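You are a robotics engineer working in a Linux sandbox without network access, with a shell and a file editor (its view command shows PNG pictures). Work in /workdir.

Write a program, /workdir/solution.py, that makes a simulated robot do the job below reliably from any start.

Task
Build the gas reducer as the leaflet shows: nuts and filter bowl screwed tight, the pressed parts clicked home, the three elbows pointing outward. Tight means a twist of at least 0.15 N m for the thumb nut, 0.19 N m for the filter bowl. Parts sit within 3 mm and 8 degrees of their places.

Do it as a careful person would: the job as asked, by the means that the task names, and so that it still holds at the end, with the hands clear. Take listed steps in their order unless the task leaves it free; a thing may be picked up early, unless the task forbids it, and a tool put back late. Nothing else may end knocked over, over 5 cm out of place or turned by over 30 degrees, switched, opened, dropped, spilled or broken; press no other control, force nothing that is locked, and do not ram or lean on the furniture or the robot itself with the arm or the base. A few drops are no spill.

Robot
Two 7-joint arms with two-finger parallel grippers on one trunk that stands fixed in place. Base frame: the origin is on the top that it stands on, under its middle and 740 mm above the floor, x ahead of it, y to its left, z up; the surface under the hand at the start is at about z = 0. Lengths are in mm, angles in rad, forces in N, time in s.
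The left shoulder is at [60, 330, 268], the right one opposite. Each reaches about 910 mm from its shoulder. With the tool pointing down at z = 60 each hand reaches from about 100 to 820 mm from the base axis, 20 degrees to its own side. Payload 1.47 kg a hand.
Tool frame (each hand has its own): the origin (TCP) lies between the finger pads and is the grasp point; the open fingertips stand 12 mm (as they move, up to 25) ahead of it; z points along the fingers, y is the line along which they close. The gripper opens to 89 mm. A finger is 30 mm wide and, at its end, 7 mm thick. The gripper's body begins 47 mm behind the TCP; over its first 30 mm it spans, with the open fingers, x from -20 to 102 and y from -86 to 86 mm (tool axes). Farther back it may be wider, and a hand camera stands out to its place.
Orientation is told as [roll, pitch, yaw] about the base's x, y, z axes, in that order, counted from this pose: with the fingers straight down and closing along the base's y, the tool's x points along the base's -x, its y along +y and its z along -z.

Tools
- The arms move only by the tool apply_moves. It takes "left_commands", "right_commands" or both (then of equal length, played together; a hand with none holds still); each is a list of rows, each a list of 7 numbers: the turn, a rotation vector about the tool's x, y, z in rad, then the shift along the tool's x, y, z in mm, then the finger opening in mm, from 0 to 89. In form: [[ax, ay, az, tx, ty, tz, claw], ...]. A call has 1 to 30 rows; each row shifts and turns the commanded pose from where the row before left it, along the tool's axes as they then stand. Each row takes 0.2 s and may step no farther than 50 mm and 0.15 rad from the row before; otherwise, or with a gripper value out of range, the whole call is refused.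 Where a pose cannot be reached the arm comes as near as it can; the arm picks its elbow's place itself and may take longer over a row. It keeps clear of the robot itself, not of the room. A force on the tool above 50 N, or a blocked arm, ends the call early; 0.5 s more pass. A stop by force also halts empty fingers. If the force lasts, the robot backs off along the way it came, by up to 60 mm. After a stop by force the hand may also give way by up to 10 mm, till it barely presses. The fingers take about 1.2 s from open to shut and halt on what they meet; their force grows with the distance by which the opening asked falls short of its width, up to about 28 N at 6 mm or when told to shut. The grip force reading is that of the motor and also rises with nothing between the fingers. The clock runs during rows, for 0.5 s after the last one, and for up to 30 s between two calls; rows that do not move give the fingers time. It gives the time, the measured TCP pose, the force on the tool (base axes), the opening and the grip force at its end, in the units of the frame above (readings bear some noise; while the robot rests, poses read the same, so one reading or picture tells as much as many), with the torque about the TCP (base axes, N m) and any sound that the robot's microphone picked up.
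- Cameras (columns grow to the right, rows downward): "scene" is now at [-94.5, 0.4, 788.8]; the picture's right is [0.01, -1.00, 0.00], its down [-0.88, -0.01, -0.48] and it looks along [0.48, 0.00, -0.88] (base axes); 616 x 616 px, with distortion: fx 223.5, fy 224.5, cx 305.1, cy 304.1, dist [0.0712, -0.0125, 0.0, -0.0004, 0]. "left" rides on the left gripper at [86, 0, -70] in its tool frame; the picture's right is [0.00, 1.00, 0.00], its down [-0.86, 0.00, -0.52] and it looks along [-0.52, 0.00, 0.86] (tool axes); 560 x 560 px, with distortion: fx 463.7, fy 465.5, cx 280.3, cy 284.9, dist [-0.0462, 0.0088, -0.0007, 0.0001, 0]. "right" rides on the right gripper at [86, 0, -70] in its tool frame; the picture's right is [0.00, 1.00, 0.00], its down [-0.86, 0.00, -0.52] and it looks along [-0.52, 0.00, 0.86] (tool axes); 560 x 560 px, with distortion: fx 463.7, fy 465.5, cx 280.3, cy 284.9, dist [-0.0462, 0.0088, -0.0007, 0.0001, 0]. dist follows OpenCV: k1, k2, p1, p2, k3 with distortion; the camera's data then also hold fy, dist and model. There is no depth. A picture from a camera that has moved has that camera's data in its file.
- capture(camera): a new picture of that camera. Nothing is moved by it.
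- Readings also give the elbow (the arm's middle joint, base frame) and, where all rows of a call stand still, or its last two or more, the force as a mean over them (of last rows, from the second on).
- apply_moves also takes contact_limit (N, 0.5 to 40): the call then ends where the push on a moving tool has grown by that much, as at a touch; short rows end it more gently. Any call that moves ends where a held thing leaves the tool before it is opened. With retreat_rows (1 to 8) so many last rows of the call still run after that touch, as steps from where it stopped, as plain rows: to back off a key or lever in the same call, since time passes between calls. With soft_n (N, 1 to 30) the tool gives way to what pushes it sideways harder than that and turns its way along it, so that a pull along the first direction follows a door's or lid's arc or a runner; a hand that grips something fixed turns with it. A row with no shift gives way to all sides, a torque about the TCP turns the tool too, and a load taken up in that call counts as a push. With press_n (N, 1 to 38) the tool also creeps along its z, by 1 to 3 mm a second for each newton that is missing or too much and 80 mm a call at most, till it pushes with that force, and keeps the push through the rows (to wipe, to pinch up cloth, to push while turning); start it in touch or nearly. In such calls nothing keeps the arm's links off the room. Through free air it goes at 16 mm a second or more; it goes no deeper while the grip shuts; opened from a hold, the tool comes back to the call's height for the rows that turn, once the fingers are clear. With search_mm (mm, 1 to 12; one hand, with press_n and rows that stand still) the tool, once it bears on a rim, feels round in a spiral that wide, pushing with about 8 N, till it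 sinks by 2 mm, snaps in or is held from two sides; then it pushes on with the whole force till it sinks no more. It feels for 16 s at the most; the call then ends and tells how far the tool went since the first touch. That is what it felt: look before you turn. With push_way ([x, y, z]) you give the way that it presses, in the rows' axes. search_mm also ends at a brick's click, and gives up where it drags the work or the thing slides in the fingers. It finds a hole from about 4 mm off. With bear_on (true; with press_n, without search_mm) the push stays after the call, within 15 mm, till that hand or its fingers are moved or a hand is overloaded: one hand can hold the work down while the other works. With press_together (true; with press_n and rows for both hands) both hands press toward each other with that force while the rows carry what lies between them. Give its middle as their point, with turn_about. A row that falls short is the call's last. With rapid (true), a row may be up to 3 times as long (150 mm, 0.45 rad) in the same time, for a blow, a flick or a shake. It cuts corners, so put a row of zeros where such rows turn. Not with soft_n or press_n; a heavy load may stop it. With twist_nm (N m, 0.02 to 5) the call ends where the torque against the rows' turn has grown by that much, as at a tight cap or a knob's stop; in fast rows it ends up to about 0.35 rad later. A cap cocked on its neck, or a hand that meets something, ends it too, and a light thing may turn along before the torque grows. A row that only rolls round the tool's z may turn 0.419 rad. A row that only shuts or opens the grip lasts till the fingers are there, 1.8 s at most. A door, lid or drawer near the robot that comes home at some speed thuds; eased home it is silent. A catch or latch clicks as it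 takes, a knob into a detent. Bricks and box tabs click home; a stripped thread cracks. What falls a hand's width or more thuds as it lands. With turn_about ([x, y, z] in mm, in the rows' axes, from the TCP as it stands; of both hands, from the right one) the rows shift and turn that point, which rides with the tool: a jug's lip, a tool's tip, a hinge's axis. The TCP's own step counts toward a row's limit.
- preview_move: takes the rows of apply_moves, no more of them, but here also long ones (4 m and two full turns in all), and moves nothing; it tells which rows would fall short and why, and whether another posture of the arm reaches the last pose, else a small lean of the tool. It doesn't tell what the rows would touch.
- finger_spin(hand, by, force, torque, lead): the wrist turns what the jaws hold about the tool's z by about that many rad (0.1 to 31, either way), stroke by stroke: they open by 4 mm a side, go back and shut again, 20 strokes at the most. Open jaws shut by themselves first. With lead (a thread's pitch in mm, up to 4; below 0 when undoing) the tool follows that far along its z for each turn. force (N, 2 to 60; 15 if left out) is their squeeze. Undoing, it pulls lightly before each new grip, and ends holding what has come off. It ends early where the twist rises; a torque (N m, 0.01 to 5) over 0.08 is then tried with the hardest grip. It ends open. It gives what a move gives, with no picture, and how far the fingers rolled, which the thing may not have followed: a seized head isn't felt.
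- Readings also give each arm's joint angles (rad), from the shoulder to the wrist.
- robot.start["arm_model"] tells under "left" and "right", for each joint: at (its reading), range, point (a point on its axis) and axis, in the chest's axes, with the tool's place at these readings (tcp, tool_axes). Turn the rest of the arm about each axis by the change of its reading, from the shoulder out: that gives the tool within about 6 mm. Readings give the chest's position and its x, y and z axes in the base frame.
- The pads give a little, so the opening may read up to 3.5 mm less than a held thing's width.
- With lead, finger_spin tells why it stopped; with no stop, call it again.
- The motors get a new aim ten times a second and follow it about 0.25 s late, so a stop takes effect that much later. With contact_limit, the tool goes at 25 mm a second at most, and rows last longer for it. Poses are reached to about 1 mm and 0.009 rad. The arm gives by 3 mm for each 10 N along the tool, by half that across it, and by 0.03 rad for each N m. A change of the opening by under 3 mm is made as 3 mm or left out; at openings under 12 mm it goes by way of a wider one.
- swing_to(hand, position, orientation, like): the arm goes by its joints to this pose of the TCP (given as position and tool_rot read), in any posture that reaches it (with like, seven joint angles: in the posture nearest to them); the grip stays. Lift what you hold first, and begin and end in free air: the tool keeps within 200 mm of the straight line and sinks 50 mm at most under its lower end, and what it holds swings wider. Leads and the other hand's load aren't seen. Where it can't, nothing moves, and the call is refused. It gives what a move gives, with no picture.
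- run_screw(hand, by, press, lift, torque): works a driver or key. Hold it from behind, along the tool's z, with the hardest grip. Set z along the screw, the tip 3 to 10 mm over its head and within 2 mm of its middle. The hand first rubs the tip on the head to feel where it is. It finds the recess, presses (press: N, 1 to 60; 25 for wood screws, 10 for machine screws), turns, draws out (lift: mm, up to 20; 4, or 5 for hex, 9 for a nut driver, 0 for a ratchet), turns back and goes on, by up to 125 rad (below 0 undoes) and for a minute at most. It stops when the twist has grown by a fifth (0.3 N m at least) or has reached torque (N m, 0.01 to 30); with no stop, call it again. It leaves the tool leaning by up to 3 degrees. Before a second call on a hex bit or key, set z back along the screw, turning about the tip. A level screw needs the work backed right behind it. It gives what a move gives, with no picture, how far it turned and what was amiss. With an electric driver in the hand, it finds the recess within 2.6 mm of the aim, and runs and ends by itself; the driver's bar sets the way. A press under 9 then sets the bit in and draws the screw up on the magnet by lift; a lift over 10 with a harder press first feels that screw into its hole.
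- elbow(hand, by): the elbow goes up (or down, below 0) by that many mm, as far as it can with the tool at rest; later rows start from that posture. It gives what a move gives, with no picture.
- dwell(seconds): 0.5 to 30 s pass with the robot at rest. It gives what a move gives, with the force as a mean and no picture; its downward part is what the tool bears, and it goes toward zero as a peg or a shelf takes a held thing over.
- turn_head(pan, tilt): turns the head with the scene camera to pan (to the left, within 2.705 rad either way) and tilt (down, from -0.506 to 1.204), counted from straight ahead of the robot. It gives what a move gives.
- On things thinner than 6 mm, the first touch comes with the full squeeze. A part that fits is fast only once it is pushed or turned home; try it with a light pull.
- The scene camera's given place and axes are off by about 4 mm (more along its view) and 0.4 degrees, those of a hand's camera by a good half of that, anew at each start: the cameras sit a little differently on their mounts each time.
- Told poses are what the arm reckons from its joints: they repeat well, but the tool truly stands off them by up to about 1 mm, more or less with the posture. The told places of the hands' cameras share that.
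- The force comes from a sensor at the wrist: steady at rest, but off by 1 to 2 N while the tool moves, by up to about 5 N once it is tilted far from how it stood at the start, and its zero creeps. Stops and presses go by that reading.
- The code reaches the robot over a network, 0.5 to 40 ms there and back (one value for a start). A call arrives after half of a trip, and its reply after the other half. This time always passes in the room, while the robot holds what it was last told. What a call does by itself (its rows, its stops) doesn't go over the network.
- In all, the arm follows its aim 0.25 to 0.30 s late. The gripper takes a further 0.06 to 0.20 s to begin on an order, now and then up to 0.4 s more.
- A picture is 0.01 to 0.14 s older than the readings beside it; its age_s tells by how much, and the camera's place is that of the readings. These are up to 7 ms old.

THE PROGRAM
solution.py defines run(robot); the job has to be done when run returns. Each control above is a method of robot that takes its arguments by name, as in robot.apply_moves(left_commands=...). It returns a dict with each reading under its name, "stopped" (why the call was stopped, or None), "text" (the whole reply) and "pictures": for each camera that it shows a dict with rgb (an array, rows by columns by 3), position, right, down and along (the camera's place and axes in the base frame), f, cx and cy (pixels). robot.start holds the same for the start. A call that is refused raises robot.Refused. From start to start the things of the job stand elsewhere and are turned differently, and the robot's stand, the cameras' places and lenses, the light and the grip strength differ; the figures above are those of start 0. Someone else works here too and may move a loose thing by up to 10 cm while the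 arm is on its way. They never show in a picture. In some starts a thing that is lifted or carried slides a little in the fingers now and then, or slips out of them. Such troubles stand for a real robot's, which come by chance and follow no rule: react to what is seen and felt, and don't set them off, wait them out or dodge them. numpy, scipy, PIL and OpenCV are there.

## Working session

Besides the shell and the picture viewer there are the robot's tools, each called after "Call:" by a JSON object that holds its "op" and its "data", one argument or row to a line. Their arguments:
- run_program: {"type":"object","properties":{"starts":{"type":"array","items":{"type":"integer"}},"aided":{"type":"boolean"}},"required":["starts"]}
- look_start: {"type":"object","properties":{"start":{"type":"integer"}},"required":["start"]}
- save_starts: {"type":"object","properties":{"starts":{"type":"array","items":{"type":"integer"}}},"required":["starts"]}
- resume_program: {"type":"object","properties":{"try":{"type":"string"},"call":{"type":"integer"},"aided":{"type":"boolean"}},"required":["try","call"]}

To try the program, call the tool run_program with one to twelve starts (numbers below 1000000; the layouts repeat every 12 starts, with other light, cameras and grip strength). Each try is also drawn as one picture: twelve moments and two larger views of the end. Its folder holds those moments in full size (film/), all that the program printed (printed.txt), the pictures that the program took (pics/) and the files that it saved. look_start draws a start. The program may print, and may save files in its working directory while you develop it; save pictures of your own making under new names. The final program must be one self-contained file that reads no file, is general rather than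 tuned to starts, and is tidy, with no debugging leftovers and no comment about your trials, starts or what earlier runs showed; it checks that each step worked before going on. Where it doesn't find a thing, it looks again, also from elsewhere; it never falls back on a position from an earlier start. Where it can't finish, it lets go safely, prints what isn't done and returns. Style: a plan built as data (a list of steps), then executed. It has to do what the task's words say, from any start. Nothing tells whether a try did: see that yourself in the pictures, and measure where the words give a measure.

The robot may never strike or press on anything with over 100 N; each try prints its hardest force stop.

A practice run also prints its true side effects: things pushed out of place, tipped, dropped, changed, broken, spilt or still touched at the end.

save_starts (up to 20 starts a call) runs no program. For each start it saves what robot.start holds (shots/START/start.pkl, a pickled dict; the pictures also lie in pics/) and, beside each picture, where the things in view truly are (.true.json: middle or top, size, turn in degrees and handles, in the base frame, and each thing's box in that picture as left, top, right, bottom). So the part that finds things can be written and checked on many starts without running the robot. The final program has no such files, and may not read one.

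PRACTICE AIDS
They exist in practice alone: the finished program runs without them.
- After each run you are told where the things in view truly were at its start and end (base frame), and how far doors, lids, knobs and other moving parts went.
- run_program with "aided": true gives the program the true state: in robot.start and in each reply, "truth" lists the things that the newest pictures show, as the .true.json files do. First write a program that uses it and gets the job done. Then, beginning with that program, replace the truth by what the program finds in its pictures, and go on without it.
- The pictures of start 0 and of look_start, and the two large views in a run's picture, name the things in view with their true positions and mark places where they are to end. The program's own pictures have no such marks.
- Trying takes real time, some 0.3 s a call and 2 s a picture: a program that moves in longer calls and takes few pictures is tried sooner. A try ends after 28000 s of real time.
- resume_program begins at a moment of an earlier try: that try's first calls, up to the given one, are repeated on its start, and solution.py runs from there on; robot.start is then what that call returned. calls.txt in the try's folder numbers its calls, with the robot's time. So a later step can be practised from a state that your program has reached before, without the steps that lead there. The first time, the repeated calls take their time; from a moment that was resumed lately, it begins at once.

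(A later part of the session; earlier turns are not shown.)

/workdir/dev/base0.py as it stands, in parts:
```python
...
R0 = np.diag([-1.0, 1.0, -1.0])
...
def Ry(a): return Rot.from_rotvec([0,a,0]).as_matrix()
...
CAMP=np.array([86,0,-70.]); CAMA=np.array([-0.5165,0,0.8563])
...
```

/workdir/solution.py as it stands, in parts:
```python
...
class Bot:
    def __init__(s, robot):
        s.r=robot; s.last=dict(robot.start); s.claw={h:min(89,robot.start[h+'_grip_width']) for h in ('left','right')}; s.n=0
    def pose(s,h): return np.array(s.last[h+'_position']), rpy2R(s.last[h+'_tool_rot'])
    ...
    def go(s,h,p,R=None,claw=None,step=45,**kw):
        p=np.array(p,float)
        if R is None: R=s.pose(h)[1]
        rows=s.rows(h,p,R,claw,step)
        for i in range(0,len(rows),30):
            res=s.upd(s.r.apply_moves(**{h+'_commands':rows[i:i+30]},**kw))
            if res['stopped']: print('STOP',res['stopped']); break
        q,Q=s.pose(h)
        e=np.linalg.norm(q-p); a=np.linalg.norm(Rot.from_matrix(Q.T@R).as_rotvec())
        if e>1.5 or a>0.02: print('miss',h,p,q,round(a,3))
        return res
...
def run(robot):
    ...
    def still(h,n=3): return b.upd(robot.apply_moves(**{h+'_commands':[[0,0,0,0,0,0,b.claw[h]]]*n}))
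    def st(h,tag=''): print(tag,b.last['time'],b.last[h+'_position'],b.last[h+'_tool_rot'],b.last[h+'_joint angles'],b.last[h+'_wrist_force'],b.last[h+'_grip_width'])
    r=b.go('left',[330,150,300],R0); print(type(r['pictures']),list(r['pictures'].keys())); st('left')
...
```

View /tmp/a.png

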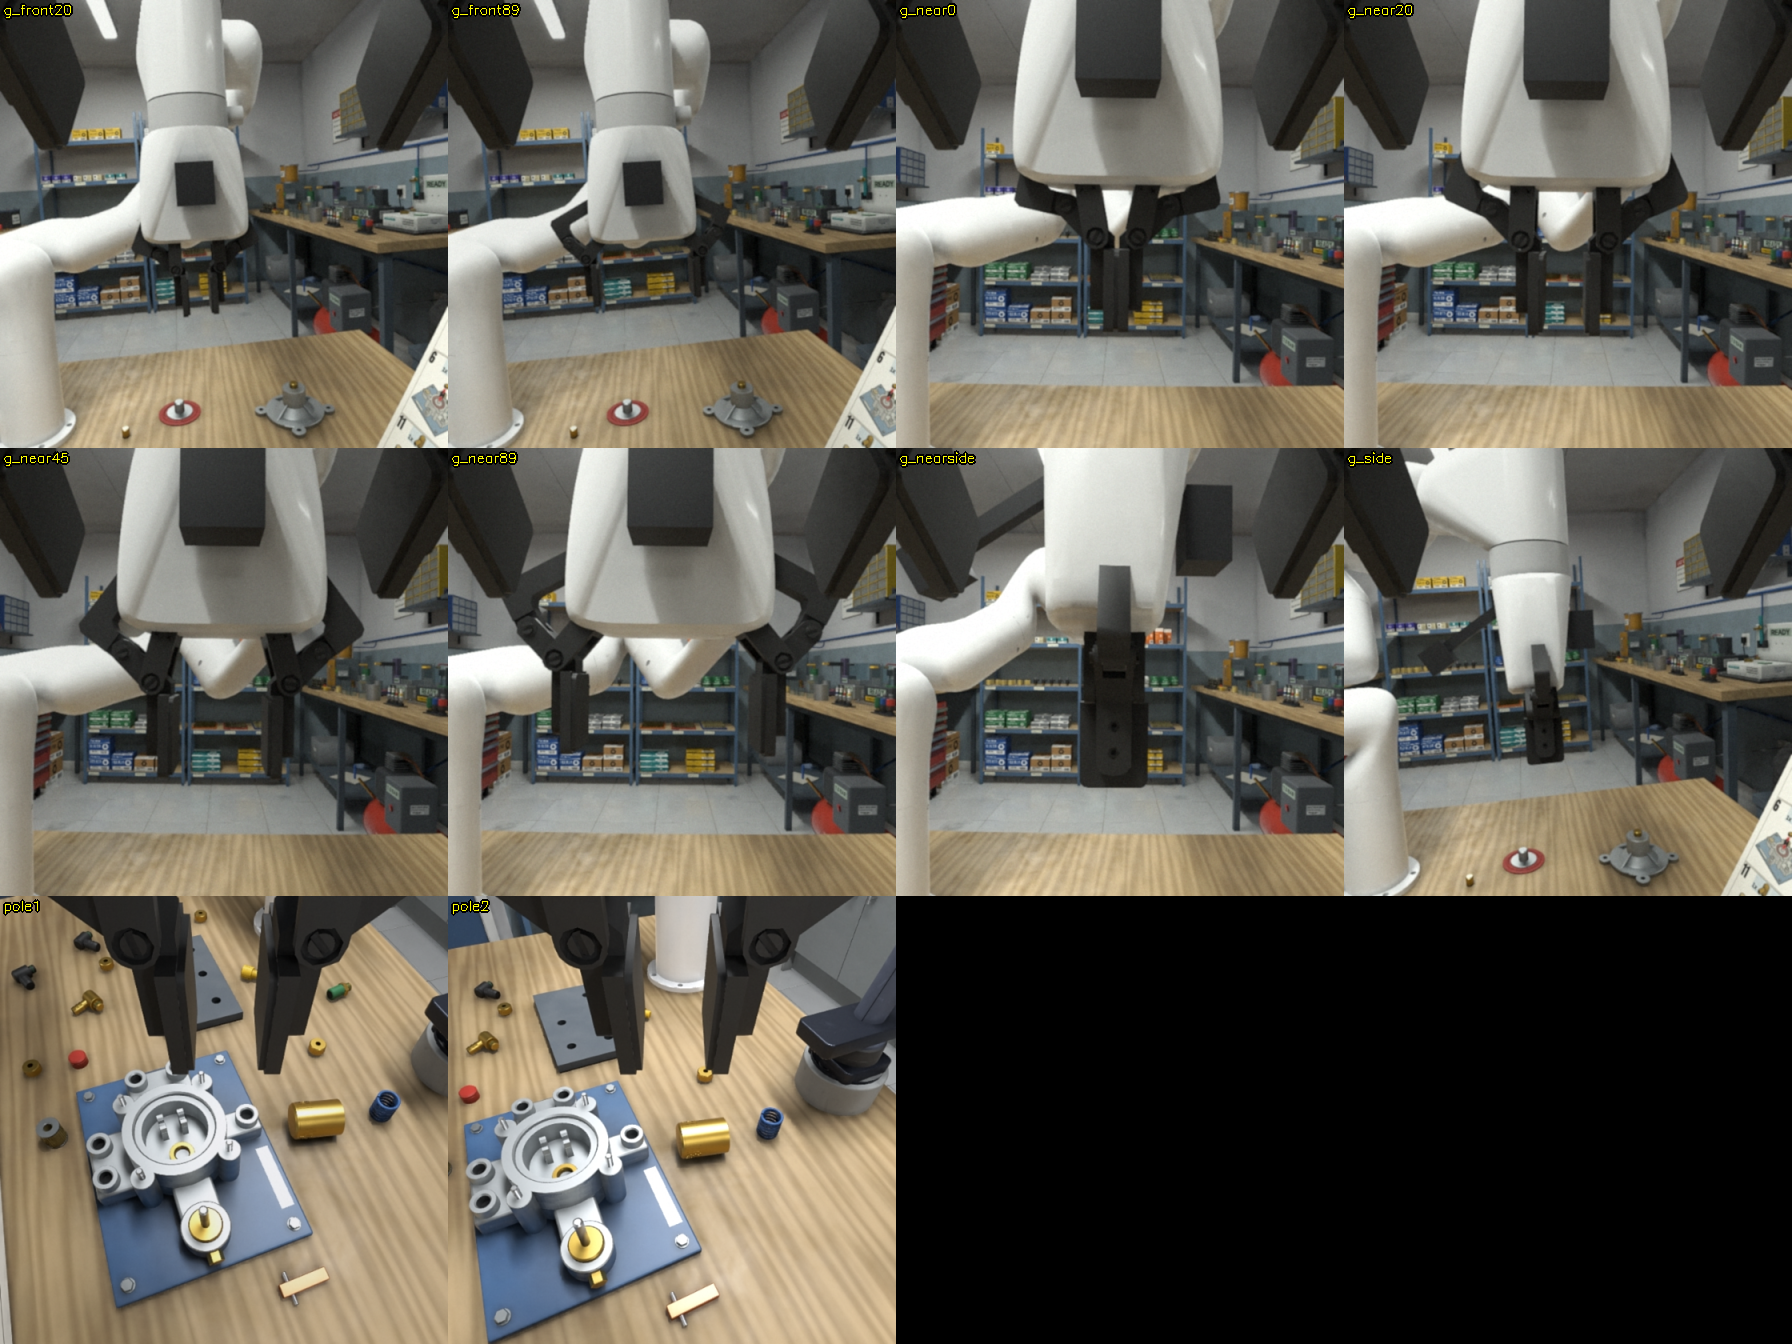

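View /workdir/runs/003_start0/film.png

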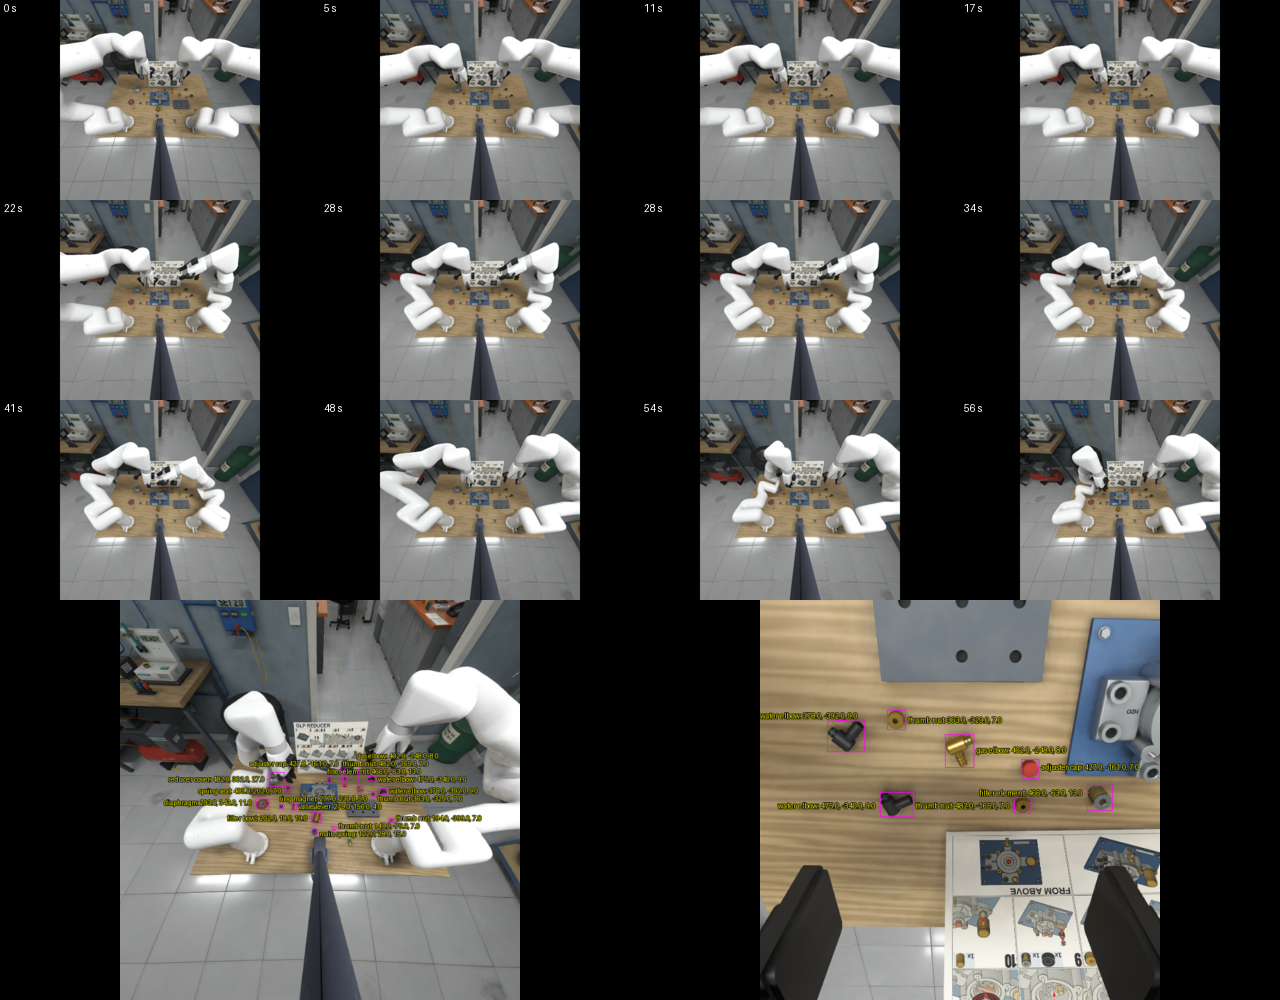

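```bash
cd /workdir && mkdir -p dev/src && cat > /tmp/k.py <<'EOF'
import pickle,numpy as np,time
exec(open('/workdir/dev/base0.py').read())
np.set_printoptions(precision=3,suppress=True,linewidth=150)
d=pickle.load(open('/workdir/shots/0/start.pkl','rb'))
def rv2R(v): return cv2.Rodrigues(np.asarray(v,float))[0]
def R2rv(R): return Rot.from_matrix(R).as_rotvec()
class K:
    def __init__(s,m,chest):
        s.q0=np.array(m['at']);s.P=np.array(m['point'])+chest;s.A=np.array(m['axis']);s.A/=np.linalg.norm(s.A,axis=1)[:,None];s.t=np.array(m['tcp'])+chest;s.R=np.array(m['tool_axes']).T
    def fk(s,q):
        R=np.eye(3);t=np.zeros(3);P=[];A=[]
        for i in range(7):
            P.append(R@s.P[i]+t);A.append(R@s.A[i]);Q=rv2R(s.A[i]*(q[i]-s.q0[i]));t=t+R@(s.P[i]-Q@s.P[i]);R=R@Q
        return R@s.t+t,R@s.R,np.array(P),np.array(A)
    def ik(s,q,p,R,W=np.ones(7)):
        for _ in range(10):
            a,B,P,A=s.fk(q);e=np.r_[(p-a)/1000,R2rv(R@B.T)]
            J=np.r_[np.cross(A,a-P).T/1000,A.T]
            q=q+W*(J.T@np.linalg.solve((J*W)@J.T+1e-5*np.eye(6),e))
        return q
    def line(s,q,p,R):
        a,B,_,_=s.fk(q);rv=R2rv(B.T@R)
        for t in np.linspace(0,1,12)[1:]: q=s.ik(q,a+t*(np.array(p)-a),B@rv2R(rv*t))
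        return q
k=K(d['arm_model']['left'],np.array(d['chest position']))
q=k.line(k.q0,[330,150,300],R0);print(q,'\n [1.038, -0.569, -0.349, 2.321, -0.188, 1.367, -2.361]')
R=Ry(-0.5)@R0;q=k.q0
for s in (225,140,60):
    for y in (100,20,-60): q=k.line(q,np.array([530+s*0.5,y,s*0.866])-R@(CAMA*165+CAMP),R)
q=k.line(q,[350,100,300],R0);q=k.line(q,[300,420,330],R0);print(q,'\n [0.829, -1.114, -0.621, 2.332, -0.562, 1.796, -2.758]')
for h in ('left','right'):
    k=K(d['arm_model'][h],np.array(d['chest position']));print(*k.fk(np.zeros(7)),sep='\n')
for s in range(12):
    d=pickle.load(open(f'/workdir/shots/{s}/start.pkl','rb'))
    print(s,d['left_position'],d['right_position'],d['left_tool_rot'],np.array(d['left_joint angles']).round(1),np.array(d['right_joint angles']).round(1),d['head pan, tilt'],[d['pictures'][c]['f'] for c in('scene','left','right')],d['chest position'][2])
EOF
python3 /tmp/k.py
```

```text
[ 1.042 -0.572 -0.351  2.32  -0.191  1.369 -2.36 ] 
 [1.038, -0.569, -0.349, 2.321, -0.188, 1.367, -2.361]
[ 0.837 -1.115 -0.619  2.33  -0.565  1.8   -2.751] 
 [0.829, -1.114, -0.621, 2.332, -0.562, 1.796, -2.758]
[ -40.877  329.81  1150.331]
[[-1.  0. -0.]
 [-0. -1. -0.]
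 [-0. -0.  1.]]
[[  60.1    329.9    267.9  ]
 [  60.1    329.9    267.9  ]
 [  60.111  329.882  560.91 ]
 [ 112.627  329.908  560.977]
 [  35.148  329.897  903.513]
 [  35.148  329.897  903.513]
 [ -40.841  329.86  1000.531]]
[[ 0.  0. -1.]
 [-0.  1.  0.]
 [ 0. -0. -1.]
 [-0.  1.  0.]
 [ 0.  0. -1.]
 [-0.  1.  0.]
 [ 0.  0. -1.]]
[ -40.704 -330.104 1150.241]
[[-1.  0.  0.]
 [-0. -1.  0.]
 [ 0.  0.  1.]]
[[  60.1   -330.1    267.9  ]
 [  60.1   -330.1    267.9  ]
 [  60.139 -330.084  560.901]
 [ 112.67  -330.115  560.934]
 [  35.195 -330.054  903.387]
 [  35.195 -330.054  903.387]
 [ -40.769 -330.104 1000.441]]
[[ 0.  0.  1.]
 [ 0.  1.  0.]
 [-0. -0.  1.]
 [-0.  1. -0.]
 [ 0. -0.  1.]
 [-0.  1. -0.]
 [ 0.  0.  1.]]
0 [370.3, 128.6, 333.3] [362.5, -147.8, 314.3] [0.0, 0.0, 0.0] [ 1.1 -0.4 -0.4  2.1 -0.2  1.4 -2.4] [ 1.1 -0.5 -0.4  2.2 -0.2  1.4 -2.4] [0.007, 1.073] [223.5, 463.7, 463.7] 267.9
1 [375.4, 270.5, 298.5] [386.1, -65.7, 279.9] [0.0, 0.002, 0.0] [ 1.1 -0.8 -0.7  2.3 -0.4  1.5 -2.5] [ 0.7 -0.2  0.   2.1  0.   1.2 -2.5] [0.403, 1.101] [274.6, 463.7, 463.7] 268.0
2 [335.1, 203.0, 374.2] [442.4, -134.7, 273.7] [-0.005, 0.0, 0.003] [ 1.1 -0.7 -0.4  2.1 -0.3  1.6 -2.4] [ 1.  -0.2 -0.5  2.1 -0.1  1.2 -2.6] [0.155, 1.093] [217.8, 463.7, 463.7] 268.1
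3 [384.4, 257.6, 355.0] [383.7, -76.8, 372.4] [0.0, -0.002, 0.0] [ 1.4 -0.8 -0.8  2.1 -0.5  1.7 -2.3] [ 0.7 -0.2 -0.   1.9 -0.   1.5 -2.5] [0.239, 1.093] [237.2, 463.7, 463.7] 267.9
4 [68.3, 730.5, 305.8] [462.8, 6.9, 296.7] [0.0, 0.0, 0.0] [-1.5 -0.3 -0.   2.1 -0.   1.3  1.6] [ 0.5  0.2  0.2  1.7 -0.   1.3 -2.4] [0.49, 0.993] [243.4, 463.7, 463.7] 268.0
5 [378.4, 267.2, 376.4] [387.7, -56.3, 330.0] [0.002, 0.0, -0.002] [ 1.2 -0.7 -0.6  2.1 -0.4  1.7 -2.5] [ 0.6 -0.2  0.1  1.9  0.   1.4 -2.5] [0.265, 1.176] [288.7, 463.7, 463.7] 267.9
6 [462.0, 29.8, 352.0] [381.1, -374.3, 299.5] [0.0, -0.004, 0.003] [ 0.5  0.1  0.2  1.6 -0.   1.5 -2.5] [-0.9 -0.6  0.6  2.3  0.3  1.4  2.7] [0.054, 1.147] [250.0, 463.7, 463.7] 268.1
7 [413.2, 208.6, 301.1] [423.1, -187.8, 310.7] [0.0, 0.0, 0.0] [ 0.7 -0.4 -0.3  2.2 -0.1  1.3 -2.7] [ 1.4 -0.5 -0.8  2.1 -0.4  1.4 -2.4] [0.164, 1.119] [291.1, 463.7, 463.7] 268.1
8 [427.0, 408.4, 324.2] [317.3, -46.1, 377.9] [0.0, 0.0, 0.0] [-0.5 -0.4  0.2  2.1  0.1  1.4  2.8] [ 0.7 -0.3  0.1  1.9  0.   1.5 -2.3] [0.367, 1.052] [286.5, 463.7, 463.7] 268.0
9 [389.7, 342.9, 327.7] [390.9, -30.9, 281.4] [0.0, 0.0, 0.0] [ 1.  -0.8 -0.7  2.2 -0.5  1.6 -2.7] [ 0.7 -0.1  0.1  2.   0.   1.2 -2.4] [0.188, 1.143] [232.9, 463.7, 463.7] 268.2
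10 [385.4, 73.9, 286.0] [364.4, -285.5, 321.8] [0.0, -0.002, 0.0] [ 0.8 -0.2 -0.1  2.1 -0.   1.3 -2.4] [ 1.2 -0.9 -0.7  2.3 -0.5  1.6 -2.4] [-0.119, 1.11] [250.0, 463.7, 463.7] 268.0
11 [397.9, 236.6, 338.0] [382.5, -83.7, 315.4] [0.002, -0.003, -0.002] [ 1.4 -0.7 -0.8  2.1 -0.5  1.6 -2.4] [ 0.8 -0.2 -0.1  2.  -0.   1.3 -2.5] [0.127, 1.121] [245.3, 463.7, 463.7] 267.9
```

```bash
cd /workdir && cat > dev/src/10_geometry.py <<'EOF'
# ---------------------------------------------------------------- geometry

EX, EY, EZ = np.eye(3)
DOWN = np.diag([-1.0, 1.0, -1.0])


def vec(*values):
    return np.array(values, float)


def norm(v):
    return float(np.linalg.norm(v))


def unit(v):
    return v / np.maximum(np.linalg.norm(v, axis=-1, keepdims=True), 1e-12)


def wrap(angle, period=2 * np.pi):
    return (angle + period / 2) % period - period / 2


def turn(rotvec):
    return cv2.Rodrigues(np.asarray(rotvec, float))[0]


def rotvec(R):
    return Rotation.from_matrix(R).as_rotvec()


def angle_between(a, b):
    return float(np.arccos(np.clip(unit(a) @ unit(b), -1, 1)))


def heading(v):
    return float(np.arctan2(v[1], v[0]))


def swing(a, b):
    """The shortest turn that takes direction a to direction b."""
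    return turn(unit(np.cross(a, b)) * angle_between(a, b))


def attitude(yaw, tilt=0.0):
    """Tool axes; a positive tilt raises the camera's side of the hand."""
    return turn(EZ * yaw) @ turn(EY * tilt) @ DOWN


class Pose:
    def __init__(self, p=(0, 0, 0), R=None):
        self.p = np.array(p, float)
        self.R = np.eye(3) if R is None else np.array(R, float)

    def __call__(self, points):
        return np.asarray(points, float) @ self.R.T + self.p

    def __matmul__(self, other):
        return Pose(self(other.p), self.R @ other.R)

    @property
    def inv(self):
        return Pose(-self.R.T @ self.p, self.R.T)

    @property
    def axis(self):
        return self.R[:, 2]

    @property
    def yaw(self):
        return heading(self.R[:, 1]) - np.pi / 2

    def shifted(self, by):
        return Pose(self.p + by, self.R)

    def raised(self, by):
        return self.shifted(EZ * by)

    def turned(self, by, about):
        Q = turn(by)
        return Pose(about + Q @ (self.p - about), Q @ self.R)


def flat_pose(x, y, z=0.0, yaw=0.0):
    return Pose((x, y, z), turn(EZ * yaw))


EOF
cat > dev/src/00_head.py <<'EOF'
"""Builds the gas reducer as its leaflet shows."""

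import itertools
from dataclasses import dataclass, field
from functools import cached_property, lru_cache

import cv2
import numpy as np
from scipy import ndimage
from scipy.spatial.transform import Rotation

EOF
cat > dev/tools.py <<'EOF'
import glob,pickle,sys,os,json,time
for _f in sorted(glob.glob('/workdir/dev/src/*.py')): exec(compile(open(_f).read(),_f,'exec'))
np.set_printoptions(precision=2,suppress=True,linewidth=170)
def load(f): return pickle.load(open(f,'rb'))
def campose(d):
    U,_,V=np.linalg.svd(np.array([d['right'],d['down'],d['along']]).T); return Pose(d['position'],U@V)
def Kof(d): return np.array([[d['f'],0,d['cx']],[0,d['fy'],d['cy']],[0,0,1]])
def proj(d,P,corr=None):
    C=campose(d) if corr is None else campose(d)@corr
    X=C.inv(np.reshape(P,(-1,3)));x,y=X[:,0]/X[:,2],X[:,1]/X[:,2];k1,k2,p1,p2,k3=d['dist'];r=x*x+y*y;g=1+r*(k1+r*(k2+r*k3))
    return np.c_[d['f']*(x*g+2*p1*x*y+p2*(r+2*x*x))+d['cx'],d['fy']*(y*g+p1*(r+2*y*y)+2*p2*x*y)+d['cy']]
def ortho(d,o,ex,ey,xr,yr,s=6,step=10,corr=None,gamma=1,label=''):
    xs=np.arange(xr[0],xr[1],1/s);ys=np.arange(yr[1],yr[0],-1/s);X,Y=np.meshgrid(xs,ys)
    uv=proj(d,o+X[...,None]*ex+Y[...,None]*ey,corr).reshape(*X.shape,2).astype(np.float32)
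    im=cv2.remap(np.ascontiguousarray(d['rgb'][...,::-1]),uv[...,0],uv[...,1],cv2.INTER_CUBIC)
    im=(255*(im/255.)**gamma).astype(np.uint8);ov=im.copy()
    for x in np.arange(np.ceil(xr[0]/step)*step,xr[1],step): c=int(round((x-xr[0])*s));cv2.line(ov,(c,0),(c,9999),(255,255,0),1)
    for y in np.arange(np.ceil(yr[0]/step)*step,yr[1],step): c=int(round((yr[1]-y)*s));cv2.line(ov,(0,c),(9999,c),(255,255,0),1)
    im=cv2.addWeighted(im,.7,ov,.3,0)
    for x in np.arange(np.ceil(xr[0]/step)*step,xr[1],step): cv2.putText(im,'%g'%x,(int((x-xr[0])*s)+1,im.shape[0]-3),0,.38,(0,0,255),1)
    for y in np.arange(np.ceil(yr[0]/step)*step,yr[1],step): cv2.putText(im,'%g'%y,(1,int((yr[1]-y)*s)-1),0,.38,(0,0,255),1)
    cv2.putText(im,label,(40,14),0,.5,(0,255,255),1)
    return im
def mont(ims,c=3,o='/tmp/a.png',s=1):
    h=max(i.shape[0] for i in ims);w=max(i.shape[1] for i in ims);c=min(c,len(ims));r=-(-len(ims)//c)
    W=np.zeros((h*r,w*c,3),np.uint8)
    for k,i in enumerate(ims): W[k//c*h:k//c*h+i.shape[0],k%c*w:k%c*w+i.shape[1]]=i
    if s!=1: W=cv2.resize(W,None,fx=s,fy=s,interpolation=cv2.INTER_AREA)
    cv2.imwrite(o,W)
def toolpose(st,h): return Pose(st[h+'_position'],Rotation.from_euler('xyz',st[h+'_tool_rot']).as_matrix()@DOWN)
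EOF
cat > /tmp/t.py <<'EOF'
exec(open('/workdir/dev/tools.py').read())
os.chdir('/workdir/runs/003_start0')
ims=[]
for n,ax,xr,yr,s in (('g_near20',1,(-75,75),(-30,100),4),('g_near45',1,(-75,75),(-30,100),4),('g_near89',1,(-50,100),(-30,100),4),('g_near0',1,(-75,75),(-30,100),4),('g_nearside',0,(-75,75),(-30,100),4),('g_side',0,(-130,170),(-30,230),2)):
    d=load(n+'.pkl');T=toolpose(d['state'],'left')
    ims.append(ortho(d,T.p,T.R[:,ax],-T.R[:,2],xr,yr,s,10 if s>2 else 20,gamma=.5,label=n))
mont(ims)
for s in range(4):
    d=load(f'/workdir/shots/{s}/start.pkl')
    for h in('left','right'):
        p=d['pictures'][h];T=toolpose(d,h).inv@campose(p);print(T.p,T.R[:,2].round(3),p['f'],p['fy'],p['cx'],p['cy'],list(p['dist']))
EOF
python3 /tmp/t.py | sed 's/np.float64//g'
```

```text
[ 86.6   0.1 -69.7] [-0.52 -0.    0.86] 463.7 465.5 280.3 284.9 [(-0.0462), (0.0088), (-0.0007), (0.0001), (0.0)]
[ 84.74   0.47 -70.53] [-0.52 -0.    0.86] 463.7 465.5 280.3 284.9 [(-0.0462), (0.0088), (-0.0007), (0.0001), (0.0)]
[ 86.74   0.6  -69.73] [-0.52 -0.    0.85] 463.7 465.5 280.3 284.9 [(-0.0462), (0.0088), (-0.0007), (0.0001), (0.0)]
[ 84.76   0.53 -70.77] [-0.52 -0.    0.86] 463.7 465.5 280.3 284.9 [(-0.0462), (0.0088), (-0.0007), (0.0001), (0.0)]
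[ 86.5    0.01 -69.8 ] [-0.52  0.    0.86] 463.7 465.5 280.3 284.9 [(-0.0462), (0.0088), (-0.0007), (0.0001), (0.0)]
[ 84.5    0.53 -70.9 ] [-0.52  0.    0.86] 463.7 465.5 280.3 284.9 [(-0.0462), (0.0088), (-0.0007), (0.0001), (0.0)]
[ 86.66   0.1  -69.47] [-0.52  0.    0.86] 463.7 465.5 280.3 284.9 [(-0.0462), (0.0088), (-0.0007), (0.0001), (0.0)]
[ 84.6   0.2 -70.7] [-0.52  0.    0.86] 463.7 465.5 280.3 284.9 [(-0.0462), (0.0088), (-0.0007), (0.0001), (0.0)]
```

View /tmp/a.png

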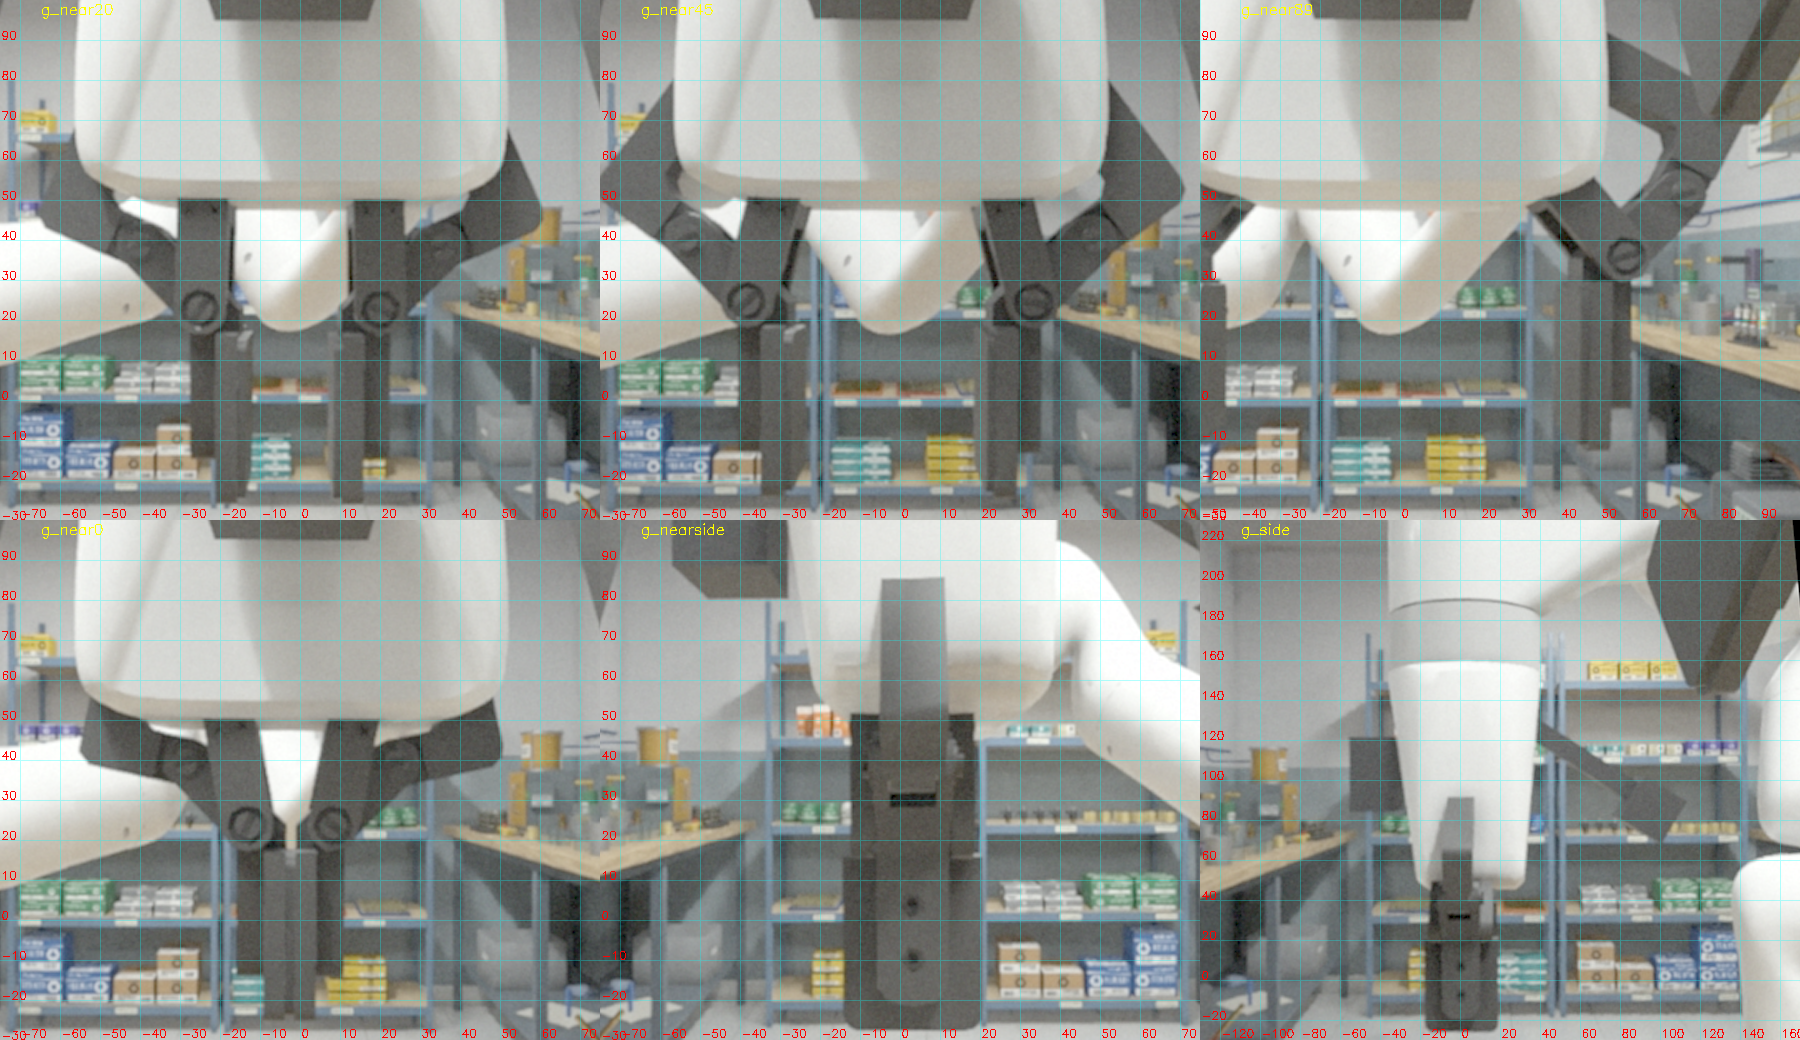

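```bash
cd /workdir && df -h . | tail -1 && cat > dev/src/40_motion.py <<'EOF'
# ---------------------------------------------------------------- the hand and what it must not meet

class Trouble(Exception):
    """A step did not go as meant; it may be tried again."""


def tip_reach(opening):
    """How far the fingertips stand ahead of the TCP."""
    return float(np.sqrt(55.0 ** 2 - (opening / 2 - 9) ** 2) - 30.0)


@lru_cache(maxsize=64)
def hand_balls(opening):
    """Balls (x, y, z, radius) in the tool frame that outline the hand."""
    tip, half = tip_reach(opening), opening / 2
    balls = []
    for side in (-1, 1):
        balls += [(x, side * (half + 3.3), tip - back, 3.4)
                  for x in np.linspace(-11.8, 11.8, 7) for back in (3.2, 7, 12, 19, 27, 36)]
        balls += [(x, side * (half + 9), tip - back, 3.3) for x in (-5, 0, 5) for back in (14, 21, 29, 37)]
        balls += [(x, side * (half + 11), tip - 47, 7) for x in (-9, 0, 9)]
        balls += [(0, side * (half + out), tip - back, 9) for out, back in ((24, 61), (40, 71), (32, 86))]
    balls += [(0, y, z, r) for z, r, wide in ((-70, 24, 29), (-95, 31, 22), (-125, 38, 10)) for y in (-wide, 0, wide)]
    balls += [(-44, y, z, 15) for y in (-7, 7) for z in (-92, -110)]
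    balls += [(95, 0, -85, 20), (72, 0, -102, 12), (52, 0, -115, 12), (0, 0, -160, 41), (0, 0, -200, 44)]
    return np.array(balls, float)


@dataclass
class Solid:
    """A box of the given half sizes, or an upright cylinder (radius, half height)."""
    pose: Pose
    half: tuple

    def distance(self, points):
        q = np.abs((points - self.pose.p) @ self.pose.R)
        if len(self.half) == 2:
            q = np.c_[np.hypot(q[:, 0], q[:, 1]), q[:, 2]]
        q = q - self.half
        return np.linalg.norm(np.maximum(q, 0), axis=1) + np.minimum(q.max(axis=1), 0)


def post(frame, x, y, radius, top):
    return Solid(frame @ Pose((x, y, top / 2)), (radius, top / 2))


def slab(frame, x0, x1, y0, y1, top):
    return Solid(frame @ Pose(((x0 + x1) / 2, (y0 + y1) / 2, top / 2)), ((x1 - x0) / 2, (y1 - y0) / 2, top / 2))


def placed(balls, pose):
    return np.c_[pose(balls[:, :3]), balls[:, 3]]


def clearance(balls, solids):
    return min((float((solid.distance(balls[:, :3]) - balls[:, 3]).min()) for solid in solids), default=1e3)


# ---------------------------------------------------------------- arms

def straight(a, b, step=45.0, angle=0.14):
    """Poses from a (left out) to b, each within one row of the one before."""
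    about = rotvec(a.R.T @ b.R)
    count = int(max(1, np.ceil(norm(b.p - a.p) / step), np.ceil(norm(about) / angle)))
    return [Pose(a.p + (b.p - a.p) * t, a.R @ turn(about * t)) for t in np.arange(1, count + 1) / count]


def through(poses, **limits):
    return [pose for a, b in zip(poses, poses[1:]) for pose in straight(a, b, **limits)]


class Chain:
    """The arm's kinematics. Like the arm itself, it follows a path with the least joint motion."""

    def __init__(self, model, chest):
        self.zero = np.array(model["at"], float)
        self.range = np.array(model["range"], float)
        self.points = chest(model["point"])
        self.axes = unit(np.array(model["axis"], float) @ chest.R.T)
        self.tool = chest @ Pose(model["tcp"], np.array(model["tool_axes"]).T)
        self.foot = self.points[0] * (1, 1, 0)

    def forward(self, q):
        R, t = np.eye(3), np.zeros(3)
        points, axes = np.empty((7, 3)), np.empty((7, 3))
        for i in range(7):
            points[i], axes[i] = R @ self.points[i] + t, R @ self.axes[i]
            R = R @ turn(self.axes[i] * (q[i] - self.zero[i]))
            t = points[i] - R @ self.points[i]
        return Pose(t, R) @ self.tool, points, axes

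    def solve(self, q, goal, tidy=0):
        """Joints near q that reach the goal; for the first tidy rounds the elbow is also drawn upright."""
        for i in range(tidy + 12):
            tool, points, axes = self.forward(q)
            error = np.r_[(goal.p - tool.p) / 1000, cv2.Rodrigues(goal.R @ tool.R.T)[0].ravel()]
            if i >= tidy and norm(error) < 3e-4:
                return q
            J = np.r_[np.cross(axes, tool.p - points).T / 1000, axes.T]
            wish = -0.3 * q * (0, 0, 1, 0, 0, 0, 0) * (i < tidy)
            step = wish + J.T @ np.linalg.solve(J @ J.T + 1e-5 * np.eye(6), error - J @ wish)
            q = q + step * min(1.0, 0.5 / max(norm(step), 1e-9))
        return None

    def slack(self, q):
        return float(np.minimum(q - self.range[:, 0], self.range[:, 1] - q).min())

    def follow(self, q, poses):
        """The joints along a path, or None where it runs into a limit."""
        track = []
        for pose in poses:
            before, q = q, self.solve(q, pose)
            if q is None or np.abs(q - before).max() > 0.7 or self.slack(q) < min(0.04, self.slack(before)):
                return None
            track.append(q)
        return track

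    def balls(self, q):
        _, points, _ = self.forward(q)
        elbow, wrist, flange = points[3], points[5], points[6]
        return np.array([(*(elbow + (wrist - elbow) * t), 75) for t in np.linspace(0, 1, 5)] + [(*flange, 50)])

    def polar(self, pose):
        """Radius, bearing and height about the arm's foot; then the tool's lean and roll from that bearing."""
        out = pose.p - self.foot
        bearing = heading(out)
        R = turn(-EZ * bearing) @ pose.R
        lean = swing(-EZ, R[:, 2])
        roll = Pose(R=lean.T @ R).yaw % (2 * np.pi)
        return vec(norm(out[:2]), bearing, out[2], *rotvec(lean)[:2], roll)

    def from_polar(self, values):
        radius, bearing, height, lean_x, lean_y, roll = values
        B = turn(EZ * bearing)
        return Pose(self.foot + B @ vec(radius, 0, height), B @ turn((lean_x, lean_y, 0)) @ attitude(roll))

    def arcs(self, start, goal, laps):
        """Ways round the arm's foot from start to goal, the low and short ones first."""
        a, b = self.polar(start), self.polar(goal)
        b[5] += 2 * np.pi * laps
        top = max(a[2], b[2])
        for radius, rise in ((None, 0), (None, 45), (None, 100), (330, 0), (330, 100), (None, 180), (330, 200)):
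            over_a, over_b = a.copy(), b.copy()
            over_a[2] = over_b[2] = top + rise
            stations = [a, over_a, over_b, b]
            if radius:
                stations[2:2] = [np.r_[radius, over_a[1:]], np.r_[radius, over_b[1:]]]
            poses = [start]
            for u, v in zip(stations, stations[1:]):
                d = v - u
                length = norm((d[0], d[1] * max(u[0], v[0]), d[2]))
                count = int(np.ceil(max(length / 44, norm((d[3], d[4], d[5] + d[1])) / 0.125) - 0.01))
                poses += [self.from_polar(u + d * (i + 1) / count) for i in range(count)]
            yield through(poses) or [goal]


class Arm:
    def __init__(self, robot, side):
        self.robot, self.side = robot, side
        start = robot.start
        chest = Pose(start["chest position"], np.array(start["chest axes"]).T)
        self.chain = Chain(start["arm_model"][side], chest)
        self.sign = float(np.sign(self.chain.foot[1]))
        self.mount = Mount()
        self.load = None
        self.note(start)
        self.claw = min(89.0, self.width)

    def note(self, reply):
        def read(name):
            return np.array(reply[f"{self.side}_{name}"], float)
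        self.pose = Pose(read("position"), Rotation.from_euler("xyz", read("tool_rot")).as_matrix() @ DOWN)
        self.q, self.force, self.moment = read("joint angles"), read("wrist_force"), read("moment")
        self.width = float(read("grip_width"))
        self.reply = reply
        return reply

    def rows(self, poses):
        steps = [a.inv @ b for a, b in zip([self.pose] + poses, poses)]
        return [[*map(float, rotvec(step.R)), *map(float, step.p), float(self.claw)] for step in steps]

    def send(self, rows, **options):
        for i in range(0, len(rows), 30):
            reply = self.note(self.robot.apply_moves(**{f"{self.side}_commands": rows[i:i + 30]}, **options))
            if reply["stopped"]:
                break
        return reply

    def still(self, count):
        return [[0.0] * 6 + [float(self.claw)]] * count

    def line(self, goal, step=45.0, rest=0, **options):
        return self.send(self.rows(straight(self.pose, goal, step)) + self.still(rest), **options)

    def settle(self, goal, within=0.35):
        """Comes to rest at the goal more exactly than a single move does."""
        for _ in range(4):
            off = (goal.p - self.pose.p) * (1, 1, 0.6)
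            if norm(off) < within and norm(rotvec(self.pose.R.T @ goal.R)) < 0.006:
                break
            self.line(Pose(self.pose.p + (goal.p - self.pose.p) * (1 if norm(off) > 1.2 else 0.7), goal.R), rest=1)

    def grip(self, opening):
        self.claw = float(np.clip(opening, 0, 89))
        return self.send(self.still(3))

    def look(self):
        picture = self.robot.capture(camera=self.side)["pictures"][self.side]
        return View(picture, self.mount, self.pose, self.width)

    def outline(self, opening=None):
        balls = hand_balls(round(max(self.width, self.claw) if opening is None else opening))
        if self.load:
            balls = np.r_[balls, placed(self.load.part.kind.shape.balls, self.load.grasp)]
        return balls

    def permits(self, poses):
        """Asks the robot whether it would keep clear of itself on this path."""
        picks = np.unique(np.linspace(0, len(poses) - 1, 28).round().astype(int))
        try:
            reply = self.robot.preview_move(**{f"{self.side}_commands": self.rows([poses[i] for i in picks])})
        except self.robot.Refused:
            return False
        return "fall short" not in reply["text"]

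    def routes(self, goal, solids, then=(), start=None, outline=None):
        """Clear ways to the goal from whose end the poses in then can be reached in straight lines."""
        pose, q = start or (self.pose, self.q)
        outline = self.outline() if outline is None else outline
        needed = min(15.0, *(clearance(placed(outline, end), solids) - 1.5 for end in (pose, goal)))
        onward = through([goal, *then])
        for laps in (0, 1, -1):
            for path in self.chain.arcs(pose, goal, laps):
                if laps and abs(self.chain.polar(goal)[5] + 2 * np.pi * laps - self.chain.polar(pose)[5]) > 6.4:
                    break
                if clearance(np.vstack([placed(outline, p) for p in through([pose] + path, step=15)]), solids) < needed:
                    continue
                track = self.chain.follow(q, path + onward)
                if track is None:
                    if laps:
                        break
                    continue
                links = np.vstack([self.chain.balls(joints) for joints in track[::-2]])
                if clearance(links, solids) > 5 and (links[:, 2] - links[:, 3]).min() > 15:
                    yield path, onward, track

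    def route(self, goal, solids, then=(), outline=None):
        for path, onward, _ in itertools.islice(self.routes(goal, solids, then, outline=outline), 4):
            if self.permits(path + onward):
                return path
        return None

    def travel(self, path, rest=2):
        reply = self.send(self.rows(path) + self.still(rest))
        if reply["stopped"]:
            raise Trouble(f"the {self.side} arm was stopped: {reply['stopped']}")
        if norm(self.pose.p - path[-1].p) > 12 or norm(rotvec(self.pose.R.T @ path[-1].R)) > 0.08:
            raise Trouble(f"the {self.side} arm fell short")

    def tidy_elbow(self):
        """Brings the elbow back upright where it has drifted."""
        like = self.chain.solve(self.q, self.pose, tidy=40)
        if like is None or self.chain.slack(like) < 0.05 or np.abs(like - self.q).max() < 0.3:
            return
        angles = Rotation.from_matrix(self.pose.R @ DOWN).as_euler("xyz")
        try:
            self.note(self.robot.swing_to(hand=self.side, position=self.pose.p.tolist(),
                                          orientation=angles.tolist(), like=like.tolist()))
        except self.robot.Refused:
            pass


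EOF
cat > dev/src/20_view.py <<'EOF'
# ---------------------------------------------------------------- pictures

LENS_PLACE = vec(86, 0, -70)
LENS_WAY = unit(vec(-0.52, 0, 0.86))
LENS_TILT = angle_between(LENS_WAY, EZ)


def viewpoint(target, distance, yaw, tilt=LENS_TILT):
    """The tool pose from which the hand's camera has the target in the middle of its picture."""
    R = attitude(yaw, tilt)
    return Pose(target - R @ (LENS_PLACE + LENS_WAY * distance), R)


@dataclass
class Mount:
    """How a camera truly sits, in the frame in which it is told to sit."""
    error: Pose = field(default_factory=Pose)


class View:
    def __init__(self, picture, mount, tool=None, opening=None):
        self.rgb = np.ascontiguousarray(picture["rgb"], np.uint8)
        u, _, v = np.linalg.svd(np.array([picture[name] for name in ("right", "down", "along")], float).T)
        self.told = Pose(picture["position"], u @ v)
        self.focal = vec(picture["f"], picture.get("fy", picture["f"]))
        self.centre = vec(picture["cx"], picture["cy"])
        self.dist = np.array(picture.get("dist", np.zeros(5)), float)
        self.size = vec(*self.rgb.shape[1::-1])
        self.mount, self.tool, self.opening = mount, tool, opening

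    @property
    def pose(self):
        return self.told @ self.mount.error

    def pixels(self, local):
        depth = np.maximum(local[..., 2], 1.0)
        x, y = np.clip(local[..., 0] / depth, -1.6, 1.6), np.clip(local[..., 1] / depth, -1.6, 1.6)
        k1, k2, p1, p2, k3 = self.dist
        r = x * x + y * y
        gain = 1 + r * (k1 + r * (k2 + r * k3))
        bent = (x * gain + 2 * p1 * x * y + p2 * (r + 2 * x * x), y * gain + p1 * (r + 2 * y * y) + 2 * p2 * x * y)
        return np.stack(bent, -1) * self.focal + self.centre

    def project(self, points):
        return self.pixels(self.pose.inv(points))

    def rays(self, pixels):
        ideal = (np.asarray(pixels, float).reshape(-1, 1, 2) - self.centre) / self.focal
        flat = cv2.undistortPoints(ideal, np.eye(3), self.dist)[:, 0]
        return unit(np.c_[flat, np.ones(len(flat))]) @ self.pose.R.T

    def on_level(self, pixels, height=0.0):
        rays, eye = self.rays(pixels), self.pose.p
        return eye + rays * ((height - eye[2]) / np.minimum(rays[:, 2:], -1e-3))


EOF
cat > dev/harness.py <<'EOF'


# ================= development harness (not part of the final program)
import pickle as _pk, time as _tm, sys as _sys
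np.set_printoptions(precision=2, suppress=True, linewidth=170)
class _Tap:
    def __init__(s, robot):
        s._r = robot; s.start = robot.start; s.Refused = robot.Refused; s.n = 0; s.shots = []; s.f = open('log.txt', 'w'); s.truth = {}; s.t0=_tm.time(); s.wait=0
    def __getattr__(s, name):
        fn = getattr(s._r, name)
        def call(**kw):
            short = {k: (v if not k.endswith('commands') else (len(v), np.round(np.sum(v, 0)[:6], 2).tolist(), v[-1][6])) for k, v in kw.items()}
            t=_tm.time()
            try: r = fn(**kw)
            except s.Refused as e:
                s.f.write(f'REFUSED {name} {short} {e}\n'); raise
            finally: s.wait+=_tm.time()-t
            s.n += 1
            h = kw.get('hand') or next((k[:-9] for k in kw if k.endswith('_commands')), None)
            extra = [l for l in r['text'].split('\n') if not l.startswith(('left_', 'right_', 'time', 'chest', 'head', 'left joints', 'right joints'))]
            st = ''
            if h and h + '_position' in r:
                st = ' '.join(str(r[h + '_' + k]).replace(' ', '') for k in ('position', 'tool_rot', 'wrist_force', 'moment', 'grip_width', 'grip_force')) + ' q' + str(np.round(r[h + '_joint angles'], 1).tolist()).replace(' ', '')
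            if name == 'capture': st = f'#{len(s.shots)}'; extra = []; s.shots.append(dict(n=s.n, cam=kw['camera'], truth=r.get('truth')))
            s.f.write(f"{s.n} t{r.get('time')} {name} {str(short).replace(' ','').replace('_commands','')} -> {st} {' | '.join(extra)}\n"); s.f.flush()
            return r
        return call
_TAP = None
_look = Arm.look
def _look2(self):
    v = _look(self); v.index = len(_TAP.shots) - 1; v.truth = _TAP.shots[-1]['truth']
    _TAP.shots[-1].update(tool=(self.pose.p, self.pose.R), opening=self.width, q=self.q, mount=(self.mount.error.p, self.mount.error.R), by=_sys._getframe(1).f_code.co_name)
    return v
Arm.look = _look2
_print = print
def print(*a, quiet=False):
    if _TAP: _TAP.f.write('## ' + ' '.join(map(str, a)) + '\n'); _TAP.f.flush()
    if not quiet: _print(*a)
def dbg(*a): print(*a, quiet=True)
_inner = run
def run(robot):
    global _TAP
    _TAP = _Tap(robot)
    try: _inner(_TAP)
    finally:
        _pk.dump(_TAP.shots, open('shots.pkl', 'wb')); print(f'real {_tm.time()-_TAP.t0:.0f}s, in calls {_TAP.wait:.0f}s, pictures {len(_TAP.shots)}')
EOF
cat > dev/build.sh <<'EOF'
#!/bin/bash
# build.sh [experiment.py]: development build with the logging harness
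cd /workdir; cat dev/src/*.py $1 dev/harness.py > solution.py; python3 -m py_compile solution.py
EOF
chmod +x dev/build.sh
cat >> dev/tools.py <<'EOF'
def rundir(n,start=None):
    return sorted(glob.glob(f'/workdir/runs/{int(n):03d}_start{"*" if start is None else start}'))[0]
class Run:
    def __init__(s,n):
        s.dir=rundir(n); s.shots=load(s.dir+'/shots.pkl')
        s.files=sorted((f for f in glob.glob(s.dir+'/pics/*.png') if not os.path.basename(f).startswith('000_')),key=lambda f:int(os.path.basename(f).split('_')[0]))
        assert len(s.files)==len(s.shots),(len(s.files),len(s.shots))
        s.mounts={h:Mount() for h in('left','right','scene')}
        for sh in s.shots:
            if 'mount' in sh: s.mounts[sh['cam']].error=Pose(*sh['mount'])
    def pic(s,i):
        d=json.load(open(s.files[i][:-3]+'json'));d['rgb']=cv2.imread(s.files[i])[...,::-1];return d
    def view(s,i):
        sh=s.shots[i];v=View(s.pic(i),s.mounts[sh['cam']],Pose(*sh['tool']) if 'tool' in sh else None,sh.get('opening'));v.index=i;v.truth=sh['truth'];return v
    def show(s,idx,c=4,sc=.7,o='/tmp/a.png',crop=None,z=1):
        ims=[]
        for i in idx:
            im=cv2.imread(s.files[i])
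            if s.shots[i]['cam']!='scene': im=im[::-1,::-1]
            if crop: im=im[crop[1]:crop[3],crop[0]:crop[2]]
            im=cv2.resize(np.ascontiguousarray(im),None,fx=sc,fy=sc,interpolation=cv2.INTER_AREA if sc<1 else cv2.INTER_CUBIC)
            cv2.putText(im,f"{i} {s.shots[i].get('by','')}",(3,14),0,.5,(0,255,255),1);ims.append(im)
        mont(ims,c,o)
EOF
cat > dev/e1.py <<'EOF'
def run(robot):
    L,R=Arm(robot,'left'),Arm(robot,'right')
    B=flat_pose(340,2)
    solids=[slab(B,-90,90,-115,115,95),Solid(Pose((605,-62,130),turn(EY*0.52)),(3,215,150))]
    def go(a,goal,then=()):
        p=a.route(goal,solids,then)
        if p is None: print('no route',a.side,goal.p); return False
        a.travel(p,3); return True
    def park(a): go(a,Pose((200,a.sign*600,300),attitude(a.sign*2.5)))
    for a in (L,R):
        park(a); like=a.chain.solve(a.q,a.pose,tidy=40); q=a.q; a.tidy_elbow(); print(q,like,a.q)
    for a in (L,R):
        for yaw,tilt,d in ((0,.54,260),(0,0,200),(0.8,-.5,190),(1.57,-.5,200),(1.57,0,200),(1.57,.54,200),(3.14,.54,220),(3.14,.2,200),(4.5,0,200),(4.5,-.5,200)):
            if go(a,viewpoint(vec(340,0,45),d,a.sign*yaw,tilt)): a.look()
        park(a); a.tidy_elbow()
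EOF
dev/build.sh dev/e1.py
```

```text
/dev/vda        252G  1.5G   80G   2% /
```

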